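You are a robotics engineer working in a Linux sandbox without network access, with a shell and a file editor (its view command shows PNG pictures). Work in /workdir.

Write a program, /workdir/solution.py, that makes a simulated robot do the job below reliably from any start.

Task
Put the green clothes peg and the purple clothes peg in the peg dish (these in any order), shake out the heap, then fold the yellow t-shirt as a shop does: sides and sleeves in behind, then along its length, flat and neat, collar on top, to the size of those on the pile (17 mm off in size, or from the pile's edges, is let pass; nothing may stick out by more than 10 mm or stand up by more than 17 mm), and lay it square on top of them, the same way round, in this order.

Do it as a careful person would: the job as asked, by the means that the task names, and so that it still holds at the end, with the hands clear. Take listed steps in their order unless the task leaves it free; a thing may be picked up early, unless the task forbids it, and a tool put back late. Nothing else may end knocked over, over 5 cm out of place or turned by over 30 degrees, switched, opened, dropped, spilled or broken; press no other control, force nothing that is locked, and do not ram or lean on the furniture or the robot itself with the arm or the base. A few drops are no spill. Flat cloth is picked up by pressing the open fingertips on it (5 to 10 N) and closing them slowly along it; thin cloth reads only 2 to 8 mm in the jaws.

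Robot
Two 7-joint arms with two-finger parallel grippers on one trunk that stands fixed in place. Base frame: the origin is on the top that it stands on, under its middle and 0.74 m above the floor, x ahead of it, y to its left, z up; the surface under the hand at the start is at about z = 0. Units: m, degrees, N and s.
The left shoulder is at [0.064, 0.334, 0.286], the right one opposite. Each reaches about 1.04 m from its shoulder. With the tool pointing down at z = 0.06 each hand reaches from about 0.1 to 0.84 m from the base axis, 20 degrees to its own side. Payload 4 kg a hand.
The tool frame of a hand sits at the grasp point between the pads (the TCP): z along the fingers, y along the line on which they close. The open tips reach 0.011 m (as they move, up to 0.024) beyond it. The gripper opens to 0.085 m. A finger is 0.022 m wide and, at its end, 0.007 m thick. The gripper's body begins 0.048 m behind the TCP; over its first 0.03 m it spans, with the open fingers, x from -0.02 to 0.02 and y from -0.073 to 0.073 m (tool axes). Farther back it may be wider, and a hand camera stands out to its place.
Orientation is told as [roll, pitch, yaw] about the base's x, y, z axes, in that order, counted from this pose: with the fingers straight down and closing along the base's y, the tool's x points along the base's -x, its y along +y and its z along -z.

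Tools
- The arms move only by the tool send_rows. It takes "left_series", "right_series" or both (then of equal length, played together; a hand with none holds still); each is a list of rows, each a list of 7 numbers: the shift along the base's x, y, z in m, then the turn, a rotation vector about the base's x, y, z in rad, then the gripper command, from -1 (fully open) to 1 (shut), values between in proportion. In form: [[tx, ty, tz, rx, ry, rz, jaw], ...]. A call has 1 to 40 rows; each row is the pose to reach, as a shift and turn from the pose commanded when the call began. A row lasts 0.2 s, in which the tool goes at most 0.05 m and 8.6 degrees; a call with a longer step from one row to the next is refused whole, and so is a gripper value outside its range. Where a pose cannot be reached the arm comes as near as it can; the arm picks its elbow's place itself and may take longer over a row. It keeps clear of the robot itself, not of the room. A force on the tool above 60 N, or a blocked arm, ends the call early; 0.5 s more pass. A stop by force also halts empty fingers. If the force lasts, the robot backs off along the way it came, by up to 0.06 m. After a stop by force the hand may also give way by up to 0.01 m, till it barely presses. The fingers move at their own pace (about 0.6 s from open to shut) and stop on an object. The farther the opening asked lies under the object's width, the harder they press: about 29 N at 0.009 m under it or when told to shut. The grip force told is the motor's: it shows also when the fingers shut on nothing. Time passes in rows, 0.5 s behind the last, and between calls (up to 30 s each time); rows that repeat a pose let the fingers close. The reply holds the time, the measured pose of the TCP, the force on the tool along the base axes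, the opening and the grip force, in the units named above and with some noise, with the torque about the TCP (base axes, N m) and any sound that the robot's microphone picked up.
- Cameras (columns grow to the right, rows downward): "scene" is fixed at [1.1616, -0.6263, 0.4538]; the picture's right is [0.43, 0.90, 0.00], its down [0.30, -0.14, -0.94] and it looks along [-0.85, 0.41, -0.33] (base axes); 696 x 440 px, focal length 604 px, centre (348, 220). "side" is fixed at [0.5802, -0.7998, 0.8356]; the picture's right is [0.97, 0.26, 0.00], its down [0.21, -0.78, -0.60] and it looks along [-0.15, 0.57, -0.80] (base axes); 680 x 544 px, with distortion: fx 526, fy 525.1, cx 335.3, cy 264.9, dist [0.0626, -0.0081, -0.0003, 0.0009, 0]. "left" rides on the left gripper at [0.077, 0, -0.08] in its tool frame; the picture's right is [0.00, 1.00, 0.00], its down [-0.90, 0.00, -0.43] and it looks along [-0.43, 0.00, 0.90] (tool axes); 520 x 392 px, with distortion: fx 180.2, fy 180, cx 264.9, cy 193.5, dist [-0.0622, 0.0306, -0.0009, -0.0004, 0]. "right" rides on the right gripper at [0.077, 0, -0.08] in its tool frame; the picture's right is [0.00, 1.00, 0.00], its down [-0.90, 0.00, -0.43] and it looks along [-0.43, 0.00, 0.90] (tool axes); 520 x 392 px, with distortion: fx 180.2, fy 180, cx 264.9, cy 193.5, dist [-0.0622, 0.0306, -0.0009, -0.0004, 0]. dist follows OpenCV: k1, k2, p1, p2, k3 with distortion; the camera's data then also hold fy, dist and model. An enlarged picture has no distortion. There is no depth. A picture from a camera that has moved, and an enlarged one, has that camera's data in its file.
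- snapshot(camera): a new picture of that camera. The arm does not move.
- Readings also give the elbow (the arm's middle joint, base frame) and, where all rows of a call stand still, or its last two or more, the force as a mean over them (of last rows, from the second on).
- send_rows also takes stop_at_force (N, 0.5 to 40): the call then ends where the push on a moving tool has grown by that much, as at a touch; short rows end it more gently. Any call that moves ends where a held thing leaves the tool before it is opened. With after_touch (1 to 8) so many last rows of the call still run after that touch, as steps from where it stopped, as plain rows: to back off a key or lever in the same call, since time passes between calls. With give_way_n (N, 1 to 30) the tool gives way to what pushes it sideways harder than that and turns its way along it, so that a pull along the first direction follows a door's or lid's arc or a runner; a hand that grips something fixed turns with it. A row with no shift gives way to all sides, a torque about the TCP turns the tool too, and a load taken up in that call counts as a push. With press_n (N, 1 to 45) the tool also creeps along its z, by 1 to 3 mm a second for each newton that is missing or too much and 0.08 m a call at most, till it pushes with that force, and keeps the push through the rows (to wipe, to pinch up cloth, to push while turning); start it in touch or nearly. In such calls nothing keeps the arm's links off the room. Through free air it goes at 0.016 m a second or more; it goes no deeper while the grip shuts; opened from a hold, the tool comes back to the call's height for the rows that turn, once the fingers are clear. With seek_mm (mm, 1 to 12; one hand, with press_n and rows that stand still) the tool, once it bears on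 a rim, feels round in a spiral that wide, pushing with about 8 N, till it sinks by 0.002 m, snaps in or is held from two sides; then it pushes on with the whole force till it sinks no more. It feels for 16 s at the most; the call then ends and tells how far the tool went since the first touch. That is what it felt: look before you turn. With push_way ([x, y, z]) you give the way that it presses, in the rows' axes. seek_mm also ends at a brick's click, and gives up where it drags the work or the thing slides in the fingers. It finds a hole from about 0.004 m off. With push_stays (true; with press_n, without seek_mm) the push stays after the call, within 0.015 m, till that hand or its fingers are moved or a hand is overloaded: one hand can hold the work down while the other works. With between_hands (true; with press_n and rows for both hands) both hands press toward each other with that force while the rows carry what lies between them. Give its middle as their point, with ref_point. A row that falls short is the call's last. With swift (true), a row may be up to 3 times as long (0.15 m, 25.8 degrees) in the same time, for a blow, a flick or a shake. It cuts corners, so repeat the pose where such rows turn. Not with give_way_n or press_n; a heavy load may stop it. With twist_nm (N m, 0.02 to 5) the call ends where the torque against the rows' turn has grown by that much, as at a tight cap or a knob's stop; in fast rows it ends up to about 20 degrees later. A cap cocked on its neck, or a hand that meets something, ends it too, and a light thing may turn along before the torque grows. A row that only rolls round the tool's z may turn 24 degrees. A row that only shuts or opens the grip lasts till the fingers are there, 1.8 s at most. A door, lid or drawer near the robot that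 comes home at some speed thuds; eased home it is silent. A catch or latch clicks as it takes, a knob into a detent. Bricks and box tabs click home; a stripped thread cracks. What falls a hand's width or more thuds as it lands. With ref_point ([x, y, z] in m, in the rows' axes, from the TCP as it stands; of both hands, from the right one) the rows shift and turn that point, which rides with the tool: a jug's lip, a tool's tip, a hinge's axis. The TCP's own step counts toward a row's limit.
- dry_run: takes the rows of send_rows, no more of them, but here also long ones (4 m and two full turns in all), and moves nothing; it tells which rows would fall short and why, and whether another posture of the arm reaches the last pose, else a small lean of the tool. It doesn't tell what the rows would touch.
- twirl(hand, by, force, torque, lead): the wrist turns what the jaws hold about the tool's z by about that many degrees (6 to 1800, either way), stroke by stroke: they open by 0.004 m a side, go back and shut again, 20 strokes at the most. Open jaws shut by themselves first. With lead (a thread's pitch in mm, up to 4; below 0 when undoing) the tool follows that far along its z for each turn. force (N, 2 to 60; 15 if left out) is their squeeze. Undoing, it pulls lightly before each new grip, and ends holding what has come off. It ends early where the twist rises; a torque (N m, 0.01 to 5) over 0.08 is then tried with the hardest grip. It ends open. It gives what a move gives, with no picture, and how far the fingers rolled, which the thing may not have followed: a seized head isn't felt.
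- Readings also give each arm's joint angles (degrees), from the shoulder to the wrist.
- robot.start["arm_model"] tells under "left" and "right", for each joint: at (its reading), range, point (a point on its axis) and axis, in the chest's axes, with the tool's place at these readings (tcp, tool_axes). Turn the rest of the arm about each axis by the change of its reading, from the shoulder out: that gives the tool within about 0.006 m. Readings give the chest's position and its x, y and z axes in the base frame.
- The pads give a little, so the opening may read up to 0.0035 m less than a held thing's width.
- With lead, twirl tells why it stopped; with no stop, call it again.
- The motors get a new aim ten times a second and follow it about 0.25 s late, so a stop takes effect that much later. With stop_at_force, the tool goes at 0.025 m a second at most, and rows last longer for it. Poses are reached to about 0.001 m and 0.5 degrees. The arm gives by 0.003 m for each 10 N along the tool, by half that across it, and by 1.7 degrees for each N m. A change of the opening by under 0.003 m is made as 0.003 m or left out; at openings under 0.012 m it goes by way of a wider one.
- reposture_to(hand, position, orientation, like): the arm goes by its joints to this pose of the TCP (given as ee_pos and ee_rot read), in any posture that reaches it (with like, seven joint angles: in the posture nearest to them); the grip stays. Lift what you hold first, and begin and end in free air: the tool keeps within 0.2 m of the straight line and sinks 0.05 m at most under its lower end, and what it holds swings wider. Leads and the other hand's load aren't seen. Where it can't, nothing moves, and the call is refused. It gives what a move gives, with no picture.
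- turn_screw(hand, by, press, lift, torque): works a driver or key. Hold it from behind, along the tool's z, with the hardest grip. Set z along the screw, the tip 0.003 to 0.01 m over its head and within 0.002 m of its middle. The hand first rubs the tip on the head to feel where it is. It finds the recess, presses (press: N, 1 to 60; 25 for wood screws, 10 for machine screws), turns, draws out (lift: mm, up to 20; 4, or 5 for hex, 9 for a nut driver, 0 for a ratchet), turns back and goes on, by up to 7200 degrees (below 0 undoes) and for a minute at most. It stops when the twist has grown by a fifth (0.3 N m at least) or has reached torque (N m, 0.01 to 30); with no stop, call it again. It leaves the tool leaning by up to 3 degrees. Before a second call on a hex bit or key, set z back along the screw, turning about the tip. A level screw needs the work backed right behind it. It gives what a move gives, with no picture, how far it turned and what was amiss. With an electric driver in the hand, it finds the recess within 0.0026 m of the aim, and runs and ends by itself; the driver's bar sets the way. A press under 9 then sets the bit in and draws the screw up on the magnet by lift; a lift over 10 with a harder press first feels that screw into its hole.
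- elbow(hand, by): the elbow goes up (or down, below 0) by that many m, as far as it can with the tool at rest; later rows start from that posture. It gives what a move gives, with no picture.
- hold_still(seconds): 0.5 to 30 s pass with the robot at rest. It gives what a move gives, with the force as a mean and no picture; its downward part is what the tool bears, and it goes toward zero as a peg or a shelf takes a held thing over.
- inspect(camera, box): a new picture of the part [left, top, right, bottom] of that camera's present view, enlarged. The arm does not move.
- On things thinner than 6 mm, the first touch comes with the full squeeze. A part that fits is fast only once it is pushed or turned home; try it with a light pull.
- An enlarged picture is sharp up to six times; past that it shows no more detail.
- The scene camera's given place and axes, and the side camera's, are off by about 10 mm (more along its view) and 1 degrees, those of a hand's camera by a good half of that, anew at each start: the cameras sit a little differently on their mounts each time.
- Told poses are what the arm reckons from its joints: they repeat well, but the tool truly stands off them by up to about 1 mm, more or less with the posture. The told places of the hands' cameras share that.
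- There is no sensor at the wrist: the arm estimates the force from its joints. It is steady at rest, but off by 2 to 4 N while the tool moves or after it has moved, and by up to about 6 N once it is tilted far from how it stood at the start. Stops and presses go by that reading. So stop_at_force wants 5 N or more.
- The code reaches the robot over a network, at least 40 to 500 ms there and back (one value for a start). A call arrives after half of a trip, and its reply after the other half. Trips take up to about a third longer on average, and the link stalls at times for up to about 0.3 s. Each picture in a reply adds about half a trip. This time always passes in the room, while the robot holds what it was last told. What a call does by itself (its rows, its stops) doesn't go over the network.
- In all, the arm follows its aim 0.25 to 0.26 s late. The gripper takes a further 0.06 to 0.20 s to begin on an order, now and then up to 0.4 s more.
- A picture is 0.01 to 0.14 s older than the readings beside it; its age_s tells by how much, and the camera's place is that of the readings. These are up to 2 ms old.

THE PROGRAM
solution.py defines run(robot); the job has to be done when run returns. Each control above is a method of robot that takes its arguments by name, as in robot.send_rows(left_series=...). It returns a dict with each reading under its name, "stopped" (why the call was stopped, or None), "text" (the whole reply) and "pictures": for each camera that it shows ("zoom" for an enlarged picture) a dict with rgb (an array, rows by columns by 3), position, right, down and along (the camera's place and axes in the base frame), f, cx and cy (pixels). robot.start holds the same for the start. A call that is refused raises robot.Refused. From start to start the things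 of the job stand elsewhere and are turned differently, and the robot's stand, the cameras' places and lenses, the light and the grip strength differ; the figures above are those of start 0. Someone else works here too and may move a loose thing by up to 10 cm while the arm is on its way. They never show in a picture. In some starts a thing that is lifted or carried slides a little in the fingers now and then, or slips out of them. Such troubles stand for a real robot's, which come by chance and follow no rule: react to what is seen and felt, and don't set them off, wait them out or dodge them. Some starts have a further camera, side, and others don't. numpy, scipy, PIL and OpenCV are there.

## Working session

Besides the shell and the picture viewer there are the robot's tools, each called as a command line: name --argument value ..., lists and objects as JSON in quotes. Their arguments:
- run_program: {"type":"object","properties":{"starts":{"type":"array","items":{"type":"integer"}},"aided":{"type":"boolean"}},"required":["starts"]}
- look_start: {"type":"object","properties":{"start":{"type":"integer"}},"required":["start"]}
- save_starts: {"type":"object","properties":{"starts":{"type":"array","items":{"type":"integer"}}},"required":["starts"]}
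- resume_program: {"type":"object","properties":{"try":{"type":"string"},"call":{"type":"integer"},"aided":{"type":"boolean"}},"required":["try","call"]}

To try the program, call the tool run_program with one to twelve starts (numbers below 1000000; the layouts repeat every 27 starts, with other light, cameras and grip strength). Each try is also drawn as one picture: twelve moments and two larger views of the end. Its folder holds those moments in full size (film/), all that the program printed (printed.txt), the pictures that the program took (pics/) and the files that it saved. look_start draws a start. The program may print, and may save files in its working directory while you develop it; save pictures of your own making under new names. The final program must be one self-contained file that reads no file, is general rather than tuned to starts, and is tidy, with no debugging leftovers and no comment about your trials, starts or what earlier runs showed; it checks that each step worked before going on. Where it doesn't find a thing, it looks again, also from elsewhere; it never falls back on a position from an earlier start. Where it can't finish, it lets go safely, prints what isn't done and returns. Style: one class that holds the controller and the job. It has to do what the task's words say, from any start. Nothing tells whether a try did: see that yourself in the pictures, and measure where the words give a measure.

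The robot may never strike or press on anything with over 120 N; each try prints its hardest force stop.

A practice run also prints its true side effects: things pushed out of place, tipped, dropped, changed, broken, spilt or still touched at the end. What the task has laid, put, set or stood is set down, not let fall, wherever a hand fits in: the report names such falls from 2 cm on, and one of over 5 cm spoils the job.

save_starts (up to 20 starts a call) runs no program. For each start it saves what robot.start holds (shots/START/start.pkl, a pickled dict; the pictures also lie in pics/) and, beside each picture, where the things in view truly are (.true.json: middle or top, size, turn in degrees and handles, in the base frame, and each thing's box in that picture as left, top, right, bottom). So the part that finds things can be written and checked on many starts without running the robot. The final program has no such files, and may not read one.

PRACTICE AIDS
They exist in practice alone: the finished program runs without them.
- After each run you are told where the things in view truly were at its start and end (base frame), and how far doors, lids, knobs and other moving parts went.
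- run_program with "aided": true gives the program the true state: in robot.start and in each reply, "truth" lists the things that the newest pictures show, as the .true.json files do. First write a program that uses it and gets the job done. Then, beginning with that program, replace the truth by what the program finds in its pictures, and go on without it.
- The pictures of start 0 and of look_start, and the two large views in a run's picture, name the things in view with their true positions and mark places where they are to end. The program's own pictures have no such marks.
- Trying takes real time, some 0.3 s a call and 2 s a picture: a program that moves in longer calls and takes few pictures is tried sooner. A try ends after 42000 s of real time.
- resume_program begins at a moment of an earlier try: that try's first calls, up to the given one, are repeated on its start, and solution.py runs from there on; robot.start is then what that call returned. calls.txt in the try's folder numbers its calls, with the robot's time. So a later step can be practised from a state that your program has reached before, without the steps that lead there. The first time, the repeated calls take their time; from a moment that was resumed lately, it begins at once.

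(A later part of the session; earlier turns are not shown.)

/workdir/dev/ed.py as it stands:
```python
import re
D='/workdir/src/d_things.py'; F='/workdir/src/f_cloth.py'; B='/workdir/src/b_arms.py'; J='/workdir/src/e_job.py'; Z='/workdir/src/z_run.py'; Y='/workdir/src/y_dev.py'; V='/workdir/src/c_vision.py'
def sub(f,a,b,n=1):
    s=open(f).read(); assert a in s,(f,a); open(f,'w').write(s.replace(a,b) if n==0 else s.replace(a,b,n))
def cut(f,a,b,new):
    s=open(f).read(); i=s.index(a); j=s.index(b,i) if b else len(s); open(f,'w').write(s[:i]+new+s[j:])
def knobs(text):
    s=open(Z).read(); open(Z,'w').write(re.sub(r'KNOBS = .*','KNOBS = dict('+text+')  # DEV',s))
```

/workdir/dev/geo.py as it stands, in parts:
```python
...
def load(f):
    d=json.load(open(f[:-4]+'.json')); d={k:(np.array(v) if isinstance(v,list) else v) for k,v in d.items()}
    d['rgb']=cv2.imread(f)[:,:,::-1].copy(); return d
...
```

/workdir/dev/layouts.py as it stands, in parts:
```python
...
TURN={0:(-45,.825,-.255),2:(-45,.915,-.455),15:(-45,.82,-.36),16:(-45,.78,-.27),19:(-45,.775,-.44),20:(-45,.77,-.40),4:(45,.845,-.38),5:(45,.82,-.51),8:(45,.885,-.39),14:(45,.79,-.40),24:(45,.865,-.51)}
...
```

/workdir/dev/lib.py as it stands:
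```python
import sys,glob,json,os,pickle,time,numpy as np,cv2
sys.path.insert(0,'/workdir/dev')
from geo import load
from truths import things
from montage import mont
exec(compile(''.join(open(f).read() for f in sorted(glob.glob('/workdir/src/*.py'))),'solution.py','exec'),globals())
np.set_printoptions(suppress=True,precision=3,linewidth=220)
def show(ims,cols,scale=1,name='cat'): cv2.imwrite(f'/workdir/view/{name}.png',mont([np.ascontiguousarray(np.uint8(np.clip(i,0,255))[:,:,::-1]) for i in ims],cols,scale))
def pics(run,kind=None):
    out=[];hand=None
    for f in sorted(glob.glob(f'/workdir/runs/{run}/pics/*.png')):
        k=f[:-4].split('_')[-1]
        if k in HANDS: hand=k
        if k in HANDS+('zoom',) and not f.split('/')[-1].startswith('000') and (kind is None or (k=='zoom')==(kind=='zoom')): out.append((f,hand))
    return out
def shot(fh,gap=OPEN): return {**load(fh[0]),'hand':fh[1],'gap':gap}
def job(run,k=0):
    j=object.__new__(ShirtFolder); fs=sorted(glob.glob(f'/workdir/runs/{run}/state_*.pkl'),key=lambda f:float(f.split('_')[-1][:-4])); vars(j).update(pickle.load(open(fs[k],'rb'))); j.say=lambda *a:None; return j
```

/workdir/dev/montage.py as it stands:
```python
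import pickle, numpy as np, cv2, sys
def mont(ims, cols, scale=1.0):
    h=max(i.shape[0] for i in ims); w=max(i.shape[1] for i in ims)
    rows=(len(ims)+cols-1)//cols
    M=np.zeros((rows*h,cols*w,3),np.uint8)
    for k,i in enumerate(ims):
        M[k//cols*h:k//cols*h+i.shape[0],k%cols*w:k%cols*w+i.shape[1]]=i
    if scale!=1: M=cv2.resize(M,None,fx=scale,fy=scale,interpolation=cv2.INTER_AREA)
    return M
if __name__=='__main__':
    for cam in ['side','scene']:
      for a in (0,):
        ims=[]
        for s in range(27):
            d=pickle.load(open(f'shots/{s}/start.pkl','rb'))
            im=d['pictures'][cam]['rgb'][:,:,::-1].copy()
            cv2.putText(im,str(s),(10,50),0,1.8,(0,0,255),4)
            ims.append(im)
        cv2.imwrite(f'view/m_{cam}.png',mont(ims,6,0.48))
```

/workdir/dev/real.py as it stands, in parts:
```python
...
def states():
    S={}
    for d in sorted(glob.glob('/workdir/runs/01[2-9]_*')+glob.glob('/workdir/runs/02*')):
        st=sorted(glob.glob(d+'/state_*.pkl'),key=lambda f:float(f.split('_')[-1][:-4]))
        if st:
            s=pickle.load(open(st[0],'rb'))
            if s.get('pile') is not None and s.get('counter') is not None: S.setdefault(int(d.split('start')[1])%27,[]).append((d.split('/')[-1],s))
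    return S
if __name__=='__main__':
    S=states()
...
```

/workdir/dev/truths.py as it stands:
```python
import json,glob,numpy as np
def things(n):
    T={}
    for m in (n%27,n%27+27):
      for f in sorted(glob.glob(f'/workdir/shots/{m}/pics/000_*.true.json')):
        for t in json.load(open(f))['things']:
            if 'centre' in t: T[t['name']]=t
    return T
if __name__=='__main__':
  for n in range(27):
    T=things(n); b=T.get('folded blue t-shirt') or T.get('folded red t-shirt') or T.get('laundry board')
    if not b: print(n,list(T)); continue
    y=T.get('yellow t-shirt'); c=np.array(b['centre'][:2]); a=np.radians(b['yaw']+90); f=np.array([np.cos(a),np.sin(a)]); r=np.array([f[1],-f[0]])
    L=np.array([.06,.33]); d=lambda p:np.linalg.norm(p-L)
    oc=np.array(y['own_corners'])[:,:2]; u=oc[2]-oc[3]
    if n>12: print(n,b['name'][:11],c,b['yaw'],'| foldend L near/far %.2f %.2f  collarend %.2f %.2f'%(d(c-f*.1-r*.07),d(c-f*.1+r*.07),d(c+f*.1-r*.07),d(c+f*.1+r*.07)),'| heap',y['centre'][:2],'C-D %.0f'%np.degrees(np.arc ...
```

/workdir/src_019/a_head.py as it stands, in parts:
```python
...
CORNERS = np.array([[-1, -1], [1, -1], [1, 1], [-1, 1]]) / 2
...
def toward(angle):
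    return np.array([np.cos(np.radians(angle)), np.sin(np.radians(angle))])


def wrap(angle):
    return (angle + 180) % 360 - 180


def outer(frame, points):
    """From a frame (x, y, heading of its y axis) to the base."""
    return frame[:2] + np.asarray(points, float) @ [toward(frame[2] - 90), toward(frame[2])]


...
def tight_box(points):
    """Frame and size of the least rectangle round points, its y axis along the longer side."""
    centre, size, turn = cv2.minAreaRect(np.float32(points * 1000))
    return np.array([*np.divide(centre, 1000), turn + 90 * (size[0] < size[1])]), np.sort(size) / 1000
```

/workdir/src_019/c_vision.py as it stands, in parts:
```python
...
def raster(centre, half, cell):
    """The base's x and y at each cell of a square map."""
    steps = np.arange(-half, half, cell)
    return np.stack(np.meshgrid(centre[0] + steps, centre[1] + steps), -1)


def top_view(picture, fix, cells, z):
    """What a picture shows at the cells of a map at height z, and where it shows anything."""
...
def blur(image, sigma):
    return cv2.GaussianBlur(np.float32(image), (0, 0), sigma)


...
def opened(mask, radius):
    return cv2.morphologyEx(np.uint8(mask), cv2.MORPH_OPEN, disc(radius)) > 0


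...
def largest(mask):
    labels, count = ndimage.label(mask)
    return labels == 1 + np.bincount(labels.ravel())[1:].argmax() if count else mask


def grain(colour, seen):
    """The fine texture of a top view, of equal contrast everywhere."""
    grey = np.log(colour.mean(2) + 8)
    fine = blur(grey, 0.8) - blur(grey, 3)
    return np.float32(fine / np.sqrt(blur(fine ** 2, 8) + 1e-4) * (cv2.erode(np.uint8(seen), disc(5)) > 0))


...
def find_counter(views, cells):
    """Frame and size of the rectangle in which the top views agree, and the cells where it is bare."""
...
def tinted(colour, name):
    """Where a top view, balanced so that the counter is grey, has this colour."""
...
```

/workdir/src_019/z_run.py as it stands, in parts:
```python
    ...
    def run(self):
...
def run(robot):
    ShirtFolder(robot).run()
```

```bash
cd /workdir; cat src/c_vision.py
```

```text
# ---------------------------------------------------------------- pictures


def camera_of(picture, fix):
    """Place and axes of a camera, put right by a shift and a turn in its own axes."""
    axes = np.array([picture['right'], picture['down'], picture['along']], float)
    return picture['position'] + fix[:3] @ axes, Rotation.from_rotvec(fix[3:]).as_matrix() @ axes


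def raster(centre, half, cell):
    """The base's x and y at each cell of a square map."""
    steps = np.arange(-half, half, cell)
    return np.stack(np.meshgrid(centre[0] + steps, centre[1] + steps), -1)


def top_view(picture, fix, cells, z):
    """What a picture shows at the cells of a map at height z, and where it shows anything."""
    place, axes = camera_of(picture, fix)
    rays = (np.dstack([cells, np.full(cells.shape[:2], z)]) - place) @ axes.T
    x, y = (rays[..., k] / np.maximum(rays[..., 2], 1e-3) for k in (0, 1))
    fingers = (y > 0.11 + 0.8 * picture['gap']) & (np.abs(x) < 0.28 + 7 * picture['gap'])
    seen = (np.abs(x) < 1.5) & (y > -1.2) & (y < 0.33) & ~fingers
    x, y = x * seen, y * seen
    if picture.get('dist') is not None:
        k1, k2, p1, p2, k3 = picture['dist']
        r = x * x + y * y
        x, y = x * k + 2 * p1 * x * y + p2 * (r + 2 * x * x), y * k + p1 * (r + 2 * y * y) + 2 * p2 * x * y
    u, v = picture['cx'] - 0.5 + picture['f'] * x, picture['cy'] - 0.5 + picture.get('fy', picture['f']) * y
    rows, columns = picture['rgb'].shape[:2]
    seen &= (u > 1) & (v > 1) & (u < columns - 2) & (v < rows - 2)
    colour = cv2.remap(np.float32(picture['rgb']), np.float32(u), np.float32(v), cv2.INTER_LINEAR)
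    return colour * seen[..., None], seen


def blur(image, sigma):
    return cv2.GaussianBlur(np.float32(image), (0, 0), sigma)


def disc(radius):
    return cv2.getStructuringElement(cv2.MORPH_ELLIPSE, (2 * radius + 1,) * 2)


def opened(mask, radius):
    return cv2.morphologyEx(np.uint8(mask), cv2.MORPH_OPEN, disc(radius)) > 0


def closed(mask, radius):
    return cv2.morphologyEx(np.uint8(mask), cv2.MORPH_CLOSE, disc(radius)) > 0


def largest(mask):
    labels, count = ndimage.label(mask)
    return labels == 1 + np.bincount(labels.ravel())[1:].argmax() if count else mask


def grain(colour, seen):
    """The fine texture of a top view, of equal contrast everywhere."""
    grey = np.log(colour.mean(2) + 8)
    fine = blur(grey, 0.8) - blur(grey, 3)
    return np.float32(fine / np.sqrt(blur(fine ** 2, 8) + 1e-4) * (cv2.erode(np.uint8(seen), disc(5)) > 0))


def grain_matches(a, b, half=12, reach=14):
    """Cells (column, row) of two grain maps that show the same spot."""
    found, edge = [], half + reach
    for row, column in itertools.product(range(edge, len(a) - edge, 2 * half), repeat=2):
        patch = a[row - half:row + half, column - half:column + half]
        if not patch.all() or not b[row, column]:
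            continue
        score = cv2.matchTemplate(b[row - edge:row + edge, column - edge:column + edge], patch, cv2.TM_CCORR_NORMED)
        j, i = np.unravel_index(score.argmax(), score.shape)
        if score[j, i] > 0.55 and min(i, j) > 0 and max(i, j) < 2 * reach and np.sort(score, None)[-25] < 0.5 * score[j, i]:
            peak = [(v[0] - v[2]) / (2 * (v[0] - 2 * v[1] + v[2])) for v in (score[j, i - 1:i + 2], score[j - 1:j + 2, i])]
            found.append([column, row, column + i - reach + peak[0], row + j - reach + peak[1]])
    return np.reshape(found, (-1, 2, 2))


def calibrate(shots, cell=0.002):
    """The fixes of the hands' cameras under which all their pictures of the counter agree."""
    cells, fixes = raster((0.35, 0), 0.6, cell), np.zeros((2, 6))
    for _ in range(2):
        grains = [grain(*top_view(picture, fixes[HANDS.index(hand)], cells, 0)) for hand, picture in shots]
        sights = []
        for pair in itertools.combinations(range(len(shots)), 2):
            spots = cells[0, 0] + (grain_matches(grains[pair[0]], grains[pair[1]]) - 0.5) * cell
            for side, (hand, picture) in enumerate(shots[k] for k in pair):
                place, axes = camera_of(picture, fixes[HANDS.index(hand)])
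                sights.append((HANDS.index(hand), picture, (np.c_[spots[:, side], np.zeros(len(spots))] - place) @ axes.T))

        def misfit(values):
            hits = []
            for k, picture, rays in sights:
                place, axes = camera_of(picture, values.reshape(2, 6)[k])
                rays = rays @ axes
                hits.append(place[:2] - rays[:, :2] * place[2] / rays[:, 2:])
            return np.r_[(np.vstack(hits[::2]) - np.vstack(hits[1::2])).ravel(), values * 0.05]

        fit = least_squares(misfit, fixes.ravel(), loss='cauchy', f_scale=0.001)
        fixes = fit.x.reshape(2, 6)
    errors = np.abs(fit.fun[:-12])
    return dict(zip(HANDS, fixes)), int((errors < 0.002).sum() // 2), np.median(errors) if len(errors) else 1.0


def find_counter(views, cells):
    """Frame and size of the rectangle in which the top views agree, and the cells where it is bare."""
    grains = [grain(colour, seen) for colour, seen in views]
    agree = np.max([blur(a * b, 6) for a, b in itertools.combinations(grains, 2)], 0)
    bare = largest(opened(agree > 0.45, 10))
    frame, size = tight_box(cells[bare])
    return frame, size - 0.02, bare


def tinted(colour, name):
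    """Where a top view, balanced so that the counter is grey, has this colour."""
    r, g, b = np.moveaxis(blur(colour, 0.7) + 0.02, 2, 0)
    return {'yellow': (b < g * np.clip(0.22 + 0.37 * g, 0.55, 0.8)) & (g > r * (0.45 + 0.5 * b / g)) & (g < 1.12 * r) & (g > 0.22),
            'blue': (r < 0.62 * b) & (g > 1.25 * r) & (b > 1.1 * g) & (b > 0.2),
            'green': (r < 0.7 * g) & (b < 0.8 * g) & (g > 0.25),
            'purple': (g < 0.68 * b) & (r > 1.2 * g) & (r < 0.95 * b) & (b > 0.25),
            'red': (g < 0.5 * r) & (b < 0.55 * r) & (r > 0.3)}[name]


def straighten(frame, points, band):
    """Frame and size of a four-sided patch: its y axis midway between the long sides, its origin in the middle."""
    for _ in range(3):
        x, y = inner(frame, points).T
        levels = np.linspace(*(y.min() + np.ptp(y) * np.array(band)), 12)
        sides = np.array([np.percentile(x[np.abs(y - level) < 0.005], (0.5, 99.5)) for level in levels])
        slope, middle = np.polyfit(levels, sides.mean(1), 1)
        frame = moved(frame, middle, (y.min() + y.max()) / 2, -np.degrees(np.arctan(slope)))
    return frame, np.array([np.median(np.diff(sides)), np.ptp(y)])


def find_pile(points):
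    """Frame of the pile's top, its y axis toward the collar, whose tips stand out from that end."""
    frame, size = straighten(tight_box(points)[0], points, (0.15, 0.8))
    y = inner(frame, points)[:, 1]
    if (y > size[1] / 2 - 0.012).sum() > (y < 0.012 - size[1] / 2).sum():
        frame = moved(frame, turn=180)
    return straighten(frame, points, (0.12, 0.82))[0]


def find_dish(colour, seen, cells, guess=None):
    """Frame of the rim that is whiter than its surroundings, and how clearly: about a quarter for each side."""
    white = blur(np.log(colour.min(2) + 0.05), 0.7)
    weight = np.float32(seen & ~ndimage.binary_dilation(tinted(colour, 'green') | tinted(colour, 'purple'), iterations=2))
    spread = np.linspace(-0.36, 0.36, 24)[:, None]
    sides = [(normal * DISH / 2 + spread * normal[::-1] * DISH, normal) for normal in np.array([[1, 0], [-1, 0], [0, 1], [0, -1]])]
    bands = np.array([[edge + normal * out for out in (-0.002, 0.003, -0.01)] for edge, normal in sides])

    def clearness(frames):
        axes = np.stack([toward(frames[:, 2] - 90).T, toward(frames[:, 2]).T], 1)
        spots = np.float32((frames[:, None, :2] + bands.reshape(-1, 2) @ axes - cells[0, 0]) * 1000)
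        value, known = (cv2.remap(image, spots, None, cv2.INTER_LINEAR).reshape(-1, *bands.shape[:3]) for image in (white, weight))
        known = known[:, :, 0] * known[:, :, 1]
        outside, inside = (((value[:, :, 0] - value[:, :, k]) * known).sum(-1) / (known.sum(-1) + 1) for k in (1, 2))
        rough = (np.abs(np.diff(value[:, :, 0])) * known[..., 1:] * known[..., :-1]).mean(-1)
        return (np.minimum(outside - rough, 0.2) * 5 + 0.03 * outside + 0.2 * np.minimum(inside, 0.1)).mean(1)

    if guess is None:
        pale = cv2.erode(np.where(weight > 0, white, 9).astype('f4'), disc(12)) > np.percentile(white[seen], 90) - 1.3
        places = np.vstack([cells[0, 0], cells[::3, ::3][(pale & seen)[::3, ::3]]])
        tries = np.vstack([np.c_[places, np.full(len(places), angle)] for angle in range(0, 180, 5)])
        scores = np.concatenate([clearness(part) for part in np.array_split(tries, len(tries) // 5000 + 1)])
        guess = tries[np.argsort(-scores)[:20], None]
    tries = guess + np.array([*itertools.product(*[np.arange(-3, 4) / 1000] * 2, range(-3, 4))])
    scores = clearness(tries.reshape(-1, 3))
    return tries.reshape(-1, 3)[scores.argmax()], scores.max()


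def find_peg(colour, cells, name, allowed):
    """Frame (y along it) and points of the peg of this colour, or None."""
    labels, count = ndimage.label(closed(opened(tinted(colour, name) & allowed, 1), 3))
    for label in 1 + np.argsort(-np.bincount(labels.ravel())[1:]):
        points = cells[labels == label]
        frame, size = tight_box(points)
        if 0.05 < size[1] < 0.095 and 0.007 < size[0] < 0.035:
            frame[2] = heading(np.linalg.eigh(np.cov(points.T))[1][:, 1])
            return moved(frame, np.mean(np.percentile(inner(frame, points)[:, 0], (5, 95)))), points
    return None
```

```bash
cd /workdir/dev; ls ../runs/017_start147/pics | head -24; cat tops.py | head -30; cat > counters.py <<'E'
"""agreement maps of the survey"""
from lib import *
from multiprocessing import Pool
def views_of(run):
    j=job(run); P=pics(run); cells=raster((0.35,0),0.85,0.002)
    sh=[shot(p) for p in P[:12]]+[shot(p) for p in pics(run,'zoom')[:2]]
    return j,cells,[top_view(p,j.fix[p['hand']],cells,0) for p in sh]
def agree_of(run):
    f=f'/tmp/agree_{run}.npz'
    if not os.path.exists(f):
        j,cells,views=views_of(run); g=[grain(*v) for v in views]
        A=np.sort([blur(a*b,6) for a,b in itertools.combinations(g,2)],0)[-3:]
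        col=np.nanmedian([np.where(s[...,None],c,np.nan) for c,s in views],0)
        np.savez_compressed(f,A=np.float16(A),col=np.uint8(np.nan_to_num(col)))
    d=np.load(f); return np.float32(d['A']),d['col']
def work(run):
    j=job(run); A,col=agree_of(run); cells=raster((0.35,0),0.85,0.002)
    im=np.dstack([np.clip(A[-1],0,1)*255]*3); bare=largest(opened(A[-1]>.45,10)); im[bare,2]=0
    for k in im,col: cv2.polylines(k,[np.int32((outer(j.counter,CORNERS*j.counter_size)-cells[0,0])/.002)],True,(255,0,0),2)
    cv2.putText(im,run,(5,30),0,1,(255,255,255),2)
    return im[50:800,:700],col[50:800,:700]
if __name__=='__main__':
    import warnings; warnings.simplefilter('ignore')
    R=Pool(2).map(work,sys.argv[1:]); show([r[0] for r in R]+[r[1] for r in R],len(R),min(.6,2.6/len(R)))
E
OMP_NUM_THREADS=1 python3 counters.py 017_start147 015_start196 017_start29 014_start121 019_start80 2>&1 | grep -v -i warn
```

```text
000_left.json
000_left.png
000_right.json
000_right.png
000_scene.json
000_scene.png
000_side.json
000_side.png
007_left.json
007_left.png
008_right.json
008_right.png
012_left.json
012_left.png
013_right.json
013_right.png
016_left.json
016_left.png
017_right.json
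017_right.png
021_left.json
021_left.png
022_right.json
022_right.png
import pickle,sys; sys.path.insert(0,'dev')
from geo import *; from montage import mont
ims=[]
for s in range(27):
    d=pickle.load(open(f'shots/{s}/start.pkl','rb'))
    res=0.005
    a=topview(d['pictures']['side'],-0.3,1.1,-1,1,res); b=topview(d['pictures']['scene'],-0.3,1.1,-1,1,res)
    m=a.sum(2)==0; a[m]=b[m]
    a=a[:,:,::-1].copy()
    px=lambda x,y:(int((1-y)/res),int((1.1-x)/res))
    for y in(-.33,.33): cv2.circle(a,px(.06,y),10,(0,0,255),2)
    cv2.circle(a,px(0,0),6,(0,0,255),2)
    for x in np.arange(0,1.1,.2):
        for y in np.arange(-1,1,.2): cv2.circle(a,px(x,y),1,(0,255,0),-1)
    cv2.putText(a,str(s),(10,30),0,1,(0,0,255),2)
    ims.append(a)
cv2.imwrite('view/tops.png',mont(ims,5))
```

View /workdir/view/cat.png

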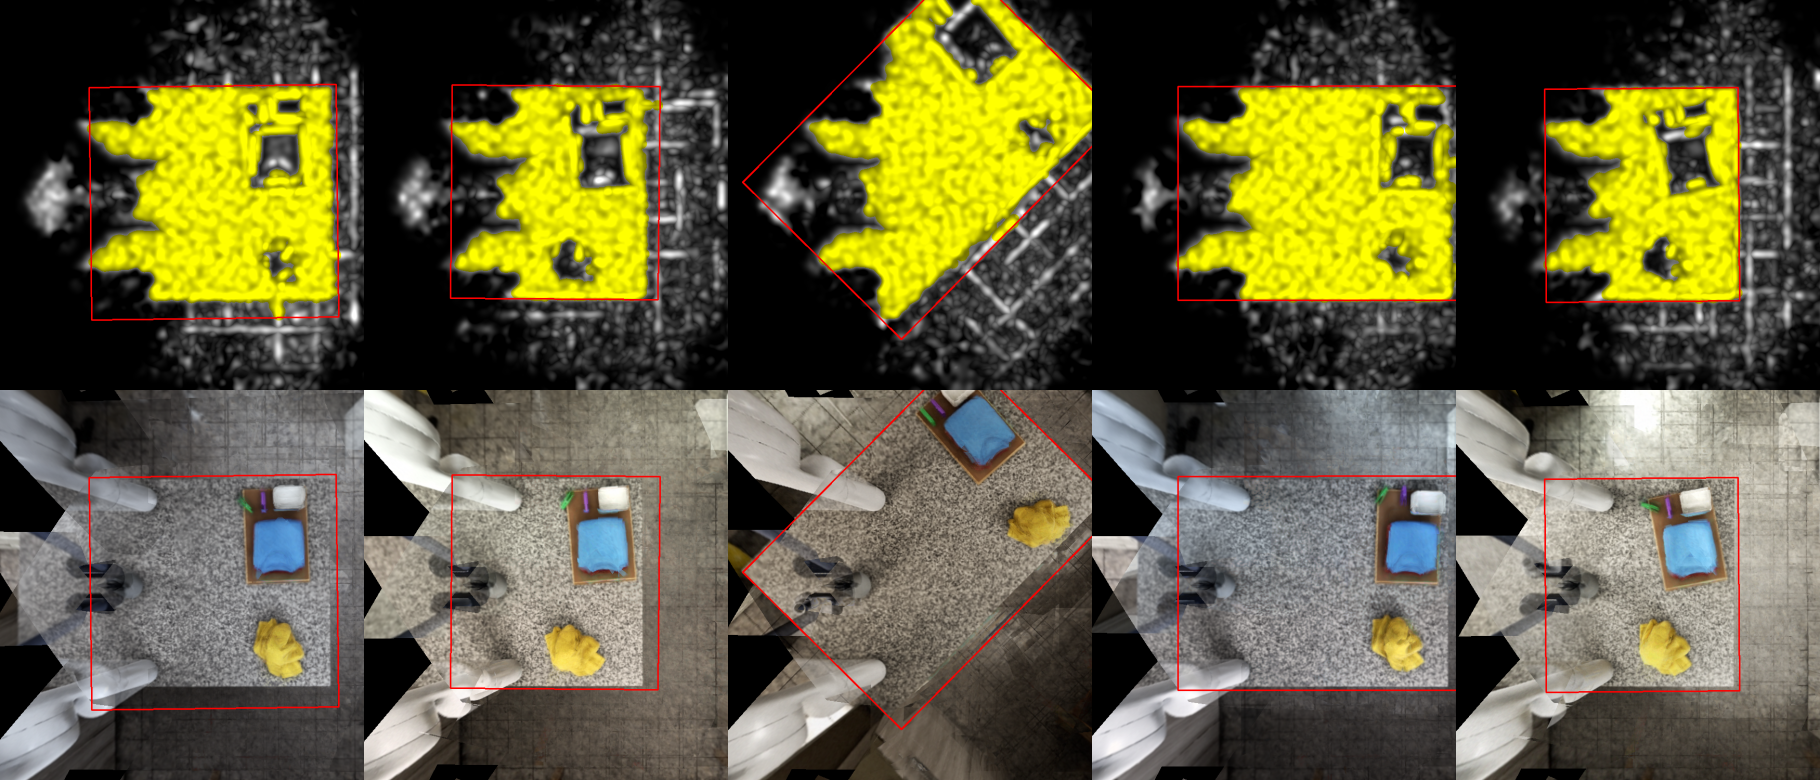

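```bash
cd /workdir/dev; cat > counters2.py <<'E'
from counters import *
def sharp(views,cells,frame,size):
    """agreement of the grain in the counter's frame"""
    grid=raster((0,0),size.max()/2+.06,.002); src=np.float32((outer(frame,grid)-cells[0,0])/.002)
    G=np.array([cv2.remap(grain(*v),src,None,cv2.INTER_LINEAR) for v in views])
    G=np.array([cv2.Sobel(g,cv2.CV_32F,1,1) for g in G]); n=(G!=0).sum(0)
    Q=(G**2).sum(0); return grid,blur(G.sum(0)**2-Q,3)/(blur((n-1)*Q,3)+1),src
def work(run):
    j,cells,views=views_of(run); A,col=agree_of(run)
    grid,C,src=sharp(views,cells,j.counter,j.counter_size)
    im=np.dstack([np.clip(C*2,0,1)*255]*3); col=cv2.remap(col,src,None,cv2.INTER_LINEAR)
    for k in im,col: cv2.polylines(k,[np.int32((CORNERS*j.counter_size-grid[0,0])/.002)],True,(255,0,0),1)
    cv2.putText(im,run,(5,30),0,1,(255,255,255),2)
    return cv2.resize(im,(460,460)),cv2.resize(col,(460,460))
if __name__=='__main__':
    import warnings; warnings.simplefilter('ignore')
    R=Pool(2).map(work,sys.argv[1:]); show([r[0] for r in R]+[r[1] for r in R],len(R),1)
E
OMP_NUM_THREADS=1 python3 counters2.py 017_start147 015_start196 017_start29 019_start80 2>&1 | grep -v -i warn
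```

```text
(no output)
```

View /workdir/view/cat.png

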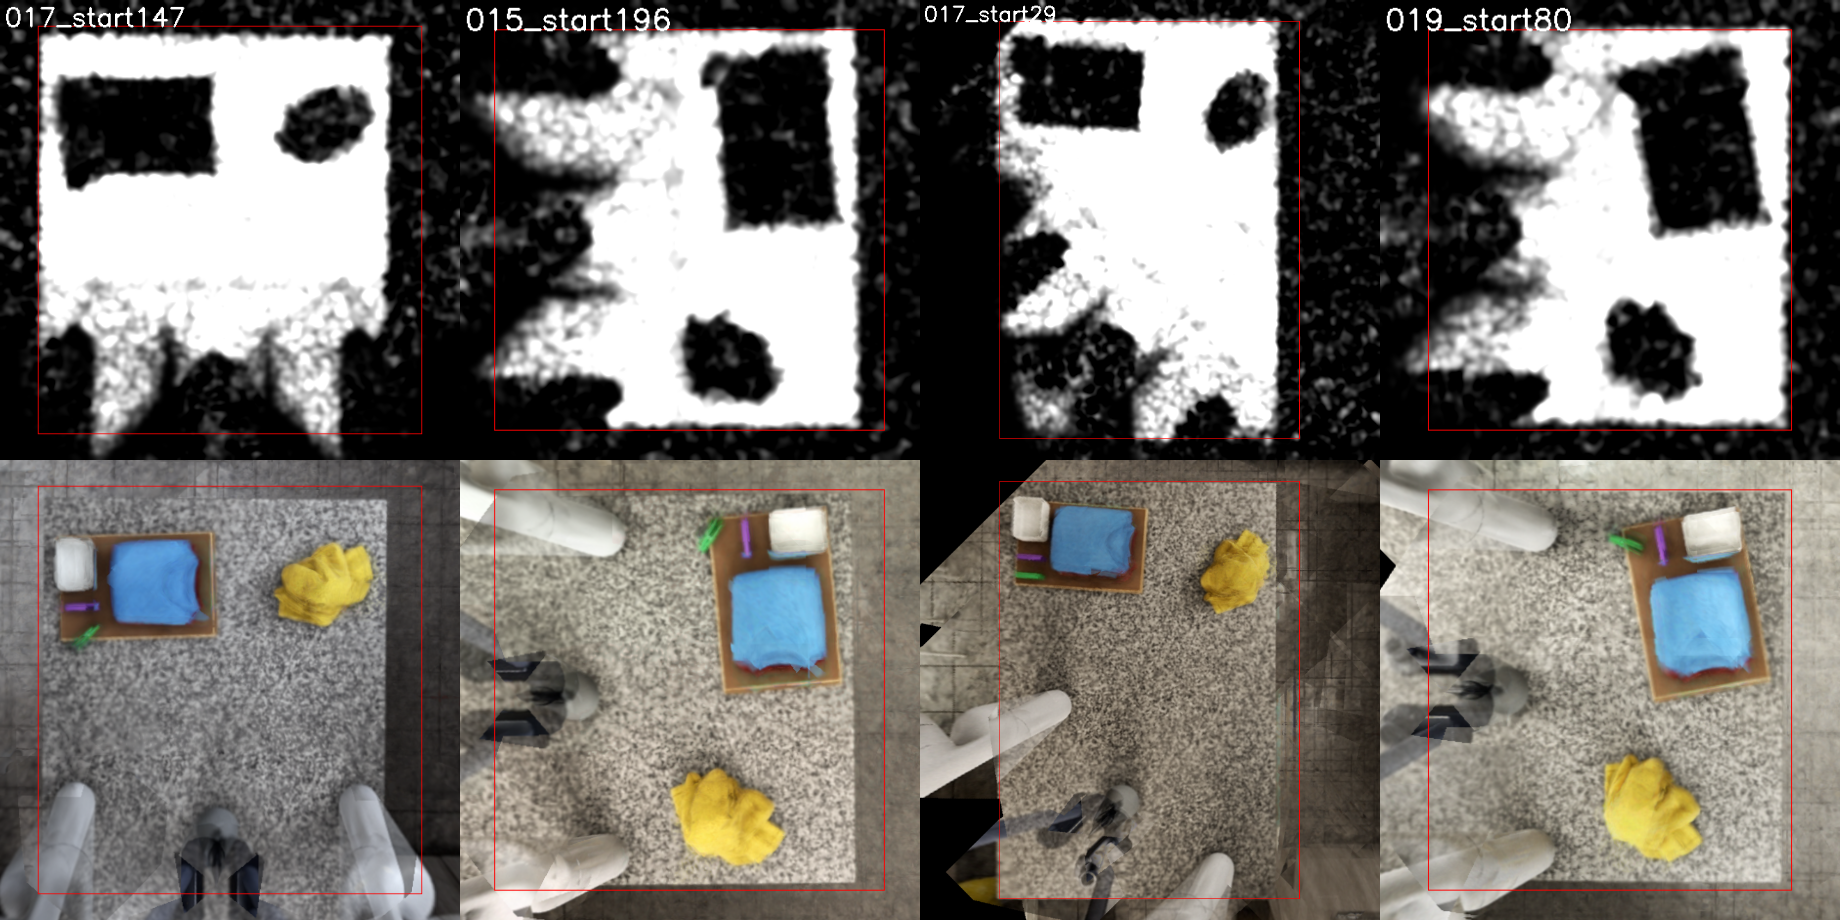

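```bash
cd /workdir/dev; cat > /tmp/e.py <<'E'
import sys; sys.path.insert(0,'/workdir/dev')
from ed import *
cut(V,'def find_counter(','def tinted(','''def find_counter(views, cells):
    """Frame and size of the rectangle in which the grain of the top views agrees, and the cells where it is bare."""
    grains, frame = [grain(colour, seen) for colour, seen in views], np.zeros(3)
    for _ in range(2):
        even, odd = toward(2 * frame[2])        # this derivative leaves out lines that run with the counter's edges
        specks = np.float32([even * cv2.Sobel(g, -1, 1, 1) + odd * (cv2.Sobel(g, -1, 0, 2) - cv2.Sobel(g, -1, 2, 0)) / 2 for g in grains])
        power, others = (specks ** 2).sum(0), (specks != 0).sum(0) - 1
        agree = blur(specks.sum(0) ** 2 - power, 3) / (blur(others * power, 3) + 1)
        bare = largest(opened(agree > 0.25, 4))
        frame, size = tight_box(cells[bare])
    return frame, size, bare


''')
E
python3 /tmp/e.py; cat > counters3.py <<'E'
from counters import *
def work(run):
    try: j,cells,views=views_of(run)
    except Exception as e: return None
    out=[]
    for v in views[:12],views:
        f,s,bare=find_counter(v,cells); out.append((f,s))
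    def sides(f,s,a):
        c=outer(f,CORNERS*s); mids=(c+np.roll(c,1,0))/2
        return np.array([(mids@toward(a+k)).max() for k in (0,90,-90,180)])
    n=int(run.split('start')[1])%27; a=TURN.get(n,(0,))[0]
    txt='%2d %-13s head %5.1f %5.1f  first %s all %s old %s'%(n,run,wrap(4*(out[0][0][2]-a))/4,wrap(4*(f[2]-a))/4,sides(*out[0],a),sides(f,s,a),sides(j.counter,j.counter_size,a))
    col=np.uint8(np.nan_to_num(np.nanmedian([np.where(s_[...,None],c,np.nan)[::2,::2] for c,s_ in views],0)))
    col[bare[::2,::2],2]//=2
    cv2.polylines(col,[np.int32((outer(f,CORNERS*s)-cells[0,0])/.004)],True,(255,0,0),1); cv2.putText(col,run,(5,20),0,.6,(255,255,255),2)
    return n,txt,col,run,f,s
from layouts import TURN
if __name__=='__main__':
    import warnings; warnings.simplefilter('ignore')
    runs=[d.split('/')[-1] for d in sorted(glob.glob('/workdir/runs/01[2-79]_*')) if glob.glob(d+'/state_*')]
    R=sorted([r for r in Pool(2).map(work,runs,1) if r],key=lambda r:r[0])
    print('\n'.join(r[1] for r in R)); pickle.dump({r[3]:r[4:] for r in R},open('counters.pkl','wb'))
    seen={}; [seen.setdefault(r[0],r[2]) for r in R]; show(list(seen.values()),6,.72)
E
time OMP_NUM_THREADS=1 python3 counters3.py 2>&1 | grep -v -i warn
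```

```text
 0 013_start54   head  -0.6  -0.5  first [0.829 0.549 0.268 0.346] all [0.828 0.549 0.268 0.346] old [0.873 0.554 0.26  0.321]
 0 014_start135  head  -0.2  -0.2  first [0.832 0.55  0.265 0.355] all [0.832 0.55  0.265 0.355] old [0.835 0.564 0.26  0.354]
 0 016_start27   head   0.0   0.0  first [0.832 0.549 0.272 0.375] all [0.833 0.549 0.272 0.375] old [0.834 0.56  0.259 0.369]
 1 015_start163  head   0.3   0.2  first [0.681 0.402 0.422 0.206] all [0.681 0.398 0.422 0.207] old [0.691 0.407 0.413 0.181]
 1 016_start190  head   0.2   0.2  first [0.681 0.4   0.423 0.209] all [0.681 0.401 0.423 0.209] old [0.686 0.404 0.424 0.19 ]
 1 017_start55   head   0.0   0.0  first [0.682 0.398 0.422 0.184] all [0.682 0.398 0.422 0.184] old [0.684 0.4   0.418 0.164]
 2 017_start29   head  -0.6  -0.5  first [0.933 0.452 0.365 0.287] all [0.932 0.449 0.366 0.286] old [0.921 0.508 0.351 0.277]
 2 019_start56   head  -0.4  -0.2  first [0.933 0.447 0.362 0.279] all [0.932 0.448 0.363 0.279] old [0.919 0.457 0.356 0.277]
 3 019_start30   head   0.0   0.0  first [0.784 0.4   0.42  0.22 ] all [0.782 0.4   0.42  0.22 ] old [0.776 0.401 0.421 0.191]
 4 013_start166  head   0.8  -0.2  first [0.83  0.414 0.379 0.333] all [0.836 0.449 0.37  0.332] old [0.824 0.454 0.385 0.296]
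 4 015_start85   head   0.2   0.4  first [0.833 0.445 0.371 0.334] all [0.832 0.443 0.373 0.334] old [0.835 0.434 0.383 0.297]
 4 016_start31   head   0.6   0.6  first [0.836 0.396 0.373 0.332] all [0.835 0.441 0.373 0.332] old [0.828 0.458 0.377 0.286]
 5 012_start113  head   0.3   0.7  first [0.831 0.289 0.52  0.345] all [0.831 0.294 0.521 0.344] old [0.832 0.295 0.514 0.321]
 5 015_start140  head   0.0   0.3  first [0.827 0.273 0.52  0.325] all [0.827 0.289 0.52  0.325] old [0.877 0.299 0.513 0.311]
 7 013_start34   head  -0.3  -0.3  first [0.582 0.401 0.421 0.175] all [0.582 0.401 0.421 0.175] old [0.586 0.402 0.425 0.162]
 7 015_start196  head  -0.5  -0.3  first [0.583 0.401 0.421 0.174] all [0.582 0.398 0.421 0.175] old [0.635 0.4   0.42  0.164]
 7 016_start223  head   0.4   0.4  first [0.585 0.402 0.424 0.18 ] all [0.585 0.402 0.424 0.18 ] old [0.592 0.406 0.425 0.157]
 8 017_start35   head   0.7   0.4  first [0.928 0.439 0.375 0.264] all [0.928 0.442 0.373 0.263] old [0.921 0.448 0.378 0.292]
 9 015_start63   head   0.0   0.0  first [0.68  0.4   0.42  0.202] all [0.68  0.4   0.418 0.202] old [0.694 0.411 0.409 0.163]
 9 016_start144  head   0.3   0.3  first [0.681 0.397 0.418 0.178] all [0.681 0.398 0.418 0.178] old [0.703 0.404 0.409 0.163]
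11 012_start65   head   0.0   0.0  first [0.682 0.4   0.424 0.208] all [0.682 0.4   0.424 0.208] old [0.68  0.404 0.426 0.19 ]
12 015_start120  head   0.0   0.0  first [0.782 0.4   0.416 0.184] all [0.78  0.4   0.416 0.184] old [0.777 0.411 0.411 0.17 ]
12 017_start147  head   0.4   0.2  first [0.783 0.399 0.421 0.17 ] all [0.782 0.398 0.421 0.171] old [0.798 0.475 0.419 0.153]
13 012_start94   head   0.2   0.0  first [0.877 0.398 0.421 0.181] all [0.878 0.398 0.42  0.182] old [0.872 0.401 0.412 0.165]
13 014_start121  head   0.5   0.5  first [0.883 0.398 0.422 0.182] all [0.883 0.398 0.422 0.182] old [0.904 0.404 0.418 0.168]
15 013_start123  head  -0.8  -0.6  first [0.883 0.497 0.312 0.329] all [0.882 0.498 0.313 0.329] old [0.888 0.518 0.291 0.295]
15 014_start42   head  -0.2  -0.1  first [0.878 0.498 0.315 0.327] all [0.878 0.498 0.315 0.327] old [0.871 0.505 0.308 0.295]
15 019_start69   head  -1.0  -0.4  first [0.879 0.502 0.306 0.322] all [0.88  0.5   0.308 0.322] old [0.868 0.518 0.306 0.297]
16 012_start16   head   0.5   0.5  first [0.731 0.453 0.282 0.332] all [0.73  0.453 0.282 0.332] old [0.725 0.472 0.317 0.309]
16 014_start70   head   0.3   0.6  first [0.734 0.451 0.345 0.312] all [0.736 0.451 0.345 0.311] old [0.746 0.509 0.324 0.299]
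17 013_start98   head   0.0   0.2  first [0.78  0.396 0.422 0.178] all [0.779 0.396 0.423 0.179] old [0.816 0.419 0.416 0.161]
17 014_start179  head  -0.4  -0.4  first [0.784 0.4   0.42  0.198] all [0.781 0.4   0.42  0.198] old [0.789 0.405 0.417 0.173]
19 019_start46   head  -0.6  -0.6  first [0.782 0.354 0.47  0.328] all [0.78  0.353 0.47  0.328] old [0.771 0.359 0.46  0.306]
20 017_start47   head  -0.3  -0.3  first [0.782 0.352 0.464 0.309] all [0.783 0.352 0.464 0.309] old [0.777 0.364 0.446 0.305]
20 019_start74   head  -0.4  -0.5  first [0.779 0.353 0.322 0.306] all [0.779 0.351 0.321 0.306] old [0.771 0.359 0.454 0.292]
21 016_start48   head   0.0   0.0  first [0.582 0.4   0.42  0.176] all [0.582 0.4   0.42  0.176] old [0.586 0.404 0.424 0.174]
22 012_start49   head  -0.2   0.0  first [0.782 0.4   0.422 0.197] all [0.782 0.4   0.422 0.198] old [0.818 0.409 0.416 0.176]
22 013_start157  head   0.3   0.0  first [0.779 0.396 0.42  0.199] all [0.778 0.398 0.42  0.198] old [0.79  0.406 0.416 0.176]
22 014_start103  head   0.0   0.0  first [0.78  0.396 0.418 0.2  ] all [0.78  0.396 0.418 0.2  ] old [0.774 0.408 0.413 0.178]
25 012_start160  head   0.2   0.2  first [0.681 0.398 0.421 0.185] all [0.681 0.399 0.421 0.185] old [0.682 0.402 0.419 0.167]
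26 017_start53   head  -0.3  -0.3  first [0.586 0.401 0.42  0.177] all [0.586 0.401 0.42  0.177] old [0.589 0.399 0.412 0.161]
26 019_start80   head   0.0   0.0  first [0.58  0.398 0.42  0.162] all [0.58  0.398 0.42  0.162] old [0.587 0.41  0.41  0.156]
real	1m13.688s
user	1m55.994s
sys	0m14.268s
```

View /workdir/view/cat.png

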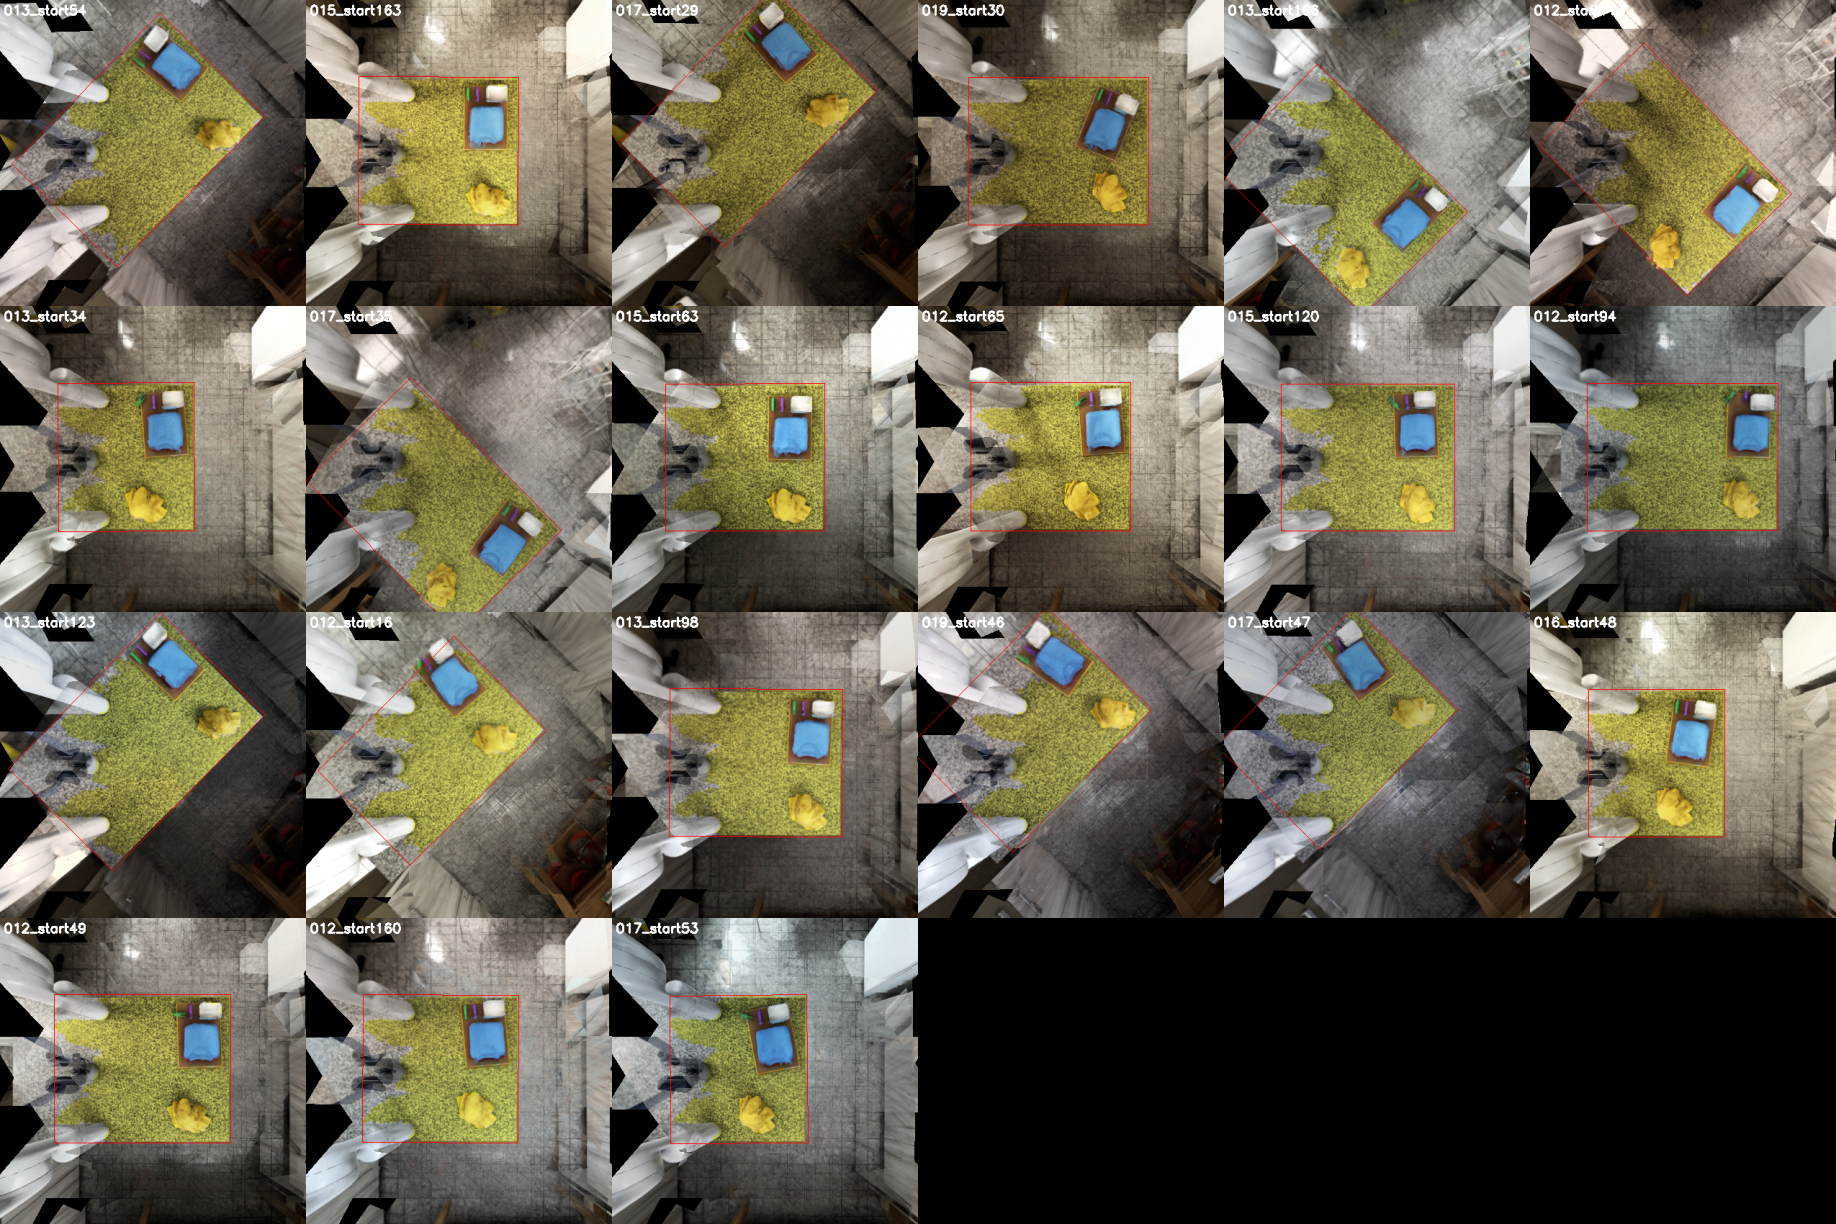

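```bash
cd /workdir/dev; cat > counters4.py <<'E'
from counters import *
def agree2(views,angle):
    grains=[grain(c,s) for c,s in views]; even, odd = toward(2 * angle)
    specks = np.float32([even * cv2.Sobel(g, -1, 1, 1) + odd * (cv2.Sobel(g, -1, 0, 2) - cv2.Sobel(g, -1, 2, 0)) / 2 for g in grains])
    power, others = (specks ** 2).sum(0), (specks != 0).sum(0) - 1
    return blur(specks.sum(0) ** 2 - power, 3) / (blur(others * power, 3) + 1),others
def work(run):
    j,cells,views=views_of(run); A,col=agree_of(run); C,n=agree2(views[:12],j.counter[2])
    im=np.dstack([np.clip(C*3,0,1)*255]*3); im[opened(C>.25,4),2]=0; im[opened(C>.15,4),0]//=2
    return im,np.dstack([np.clip(A[-1],0,1)*255]*3),col
if __name__=='__main__':
    import warnings; warnings.simplefilter('ignore')
    R=Pool(2).map(work,sys.argv[1:]); show([r[k] for k in range(3) for r in R],len(R),.5)
E
OMP_NUM_THREADS=1 python3 counters4.py 012_start16 019_start74 013_start166 019_start46 2>&1 | grep -v -i warn
```

```text
(no output)
```

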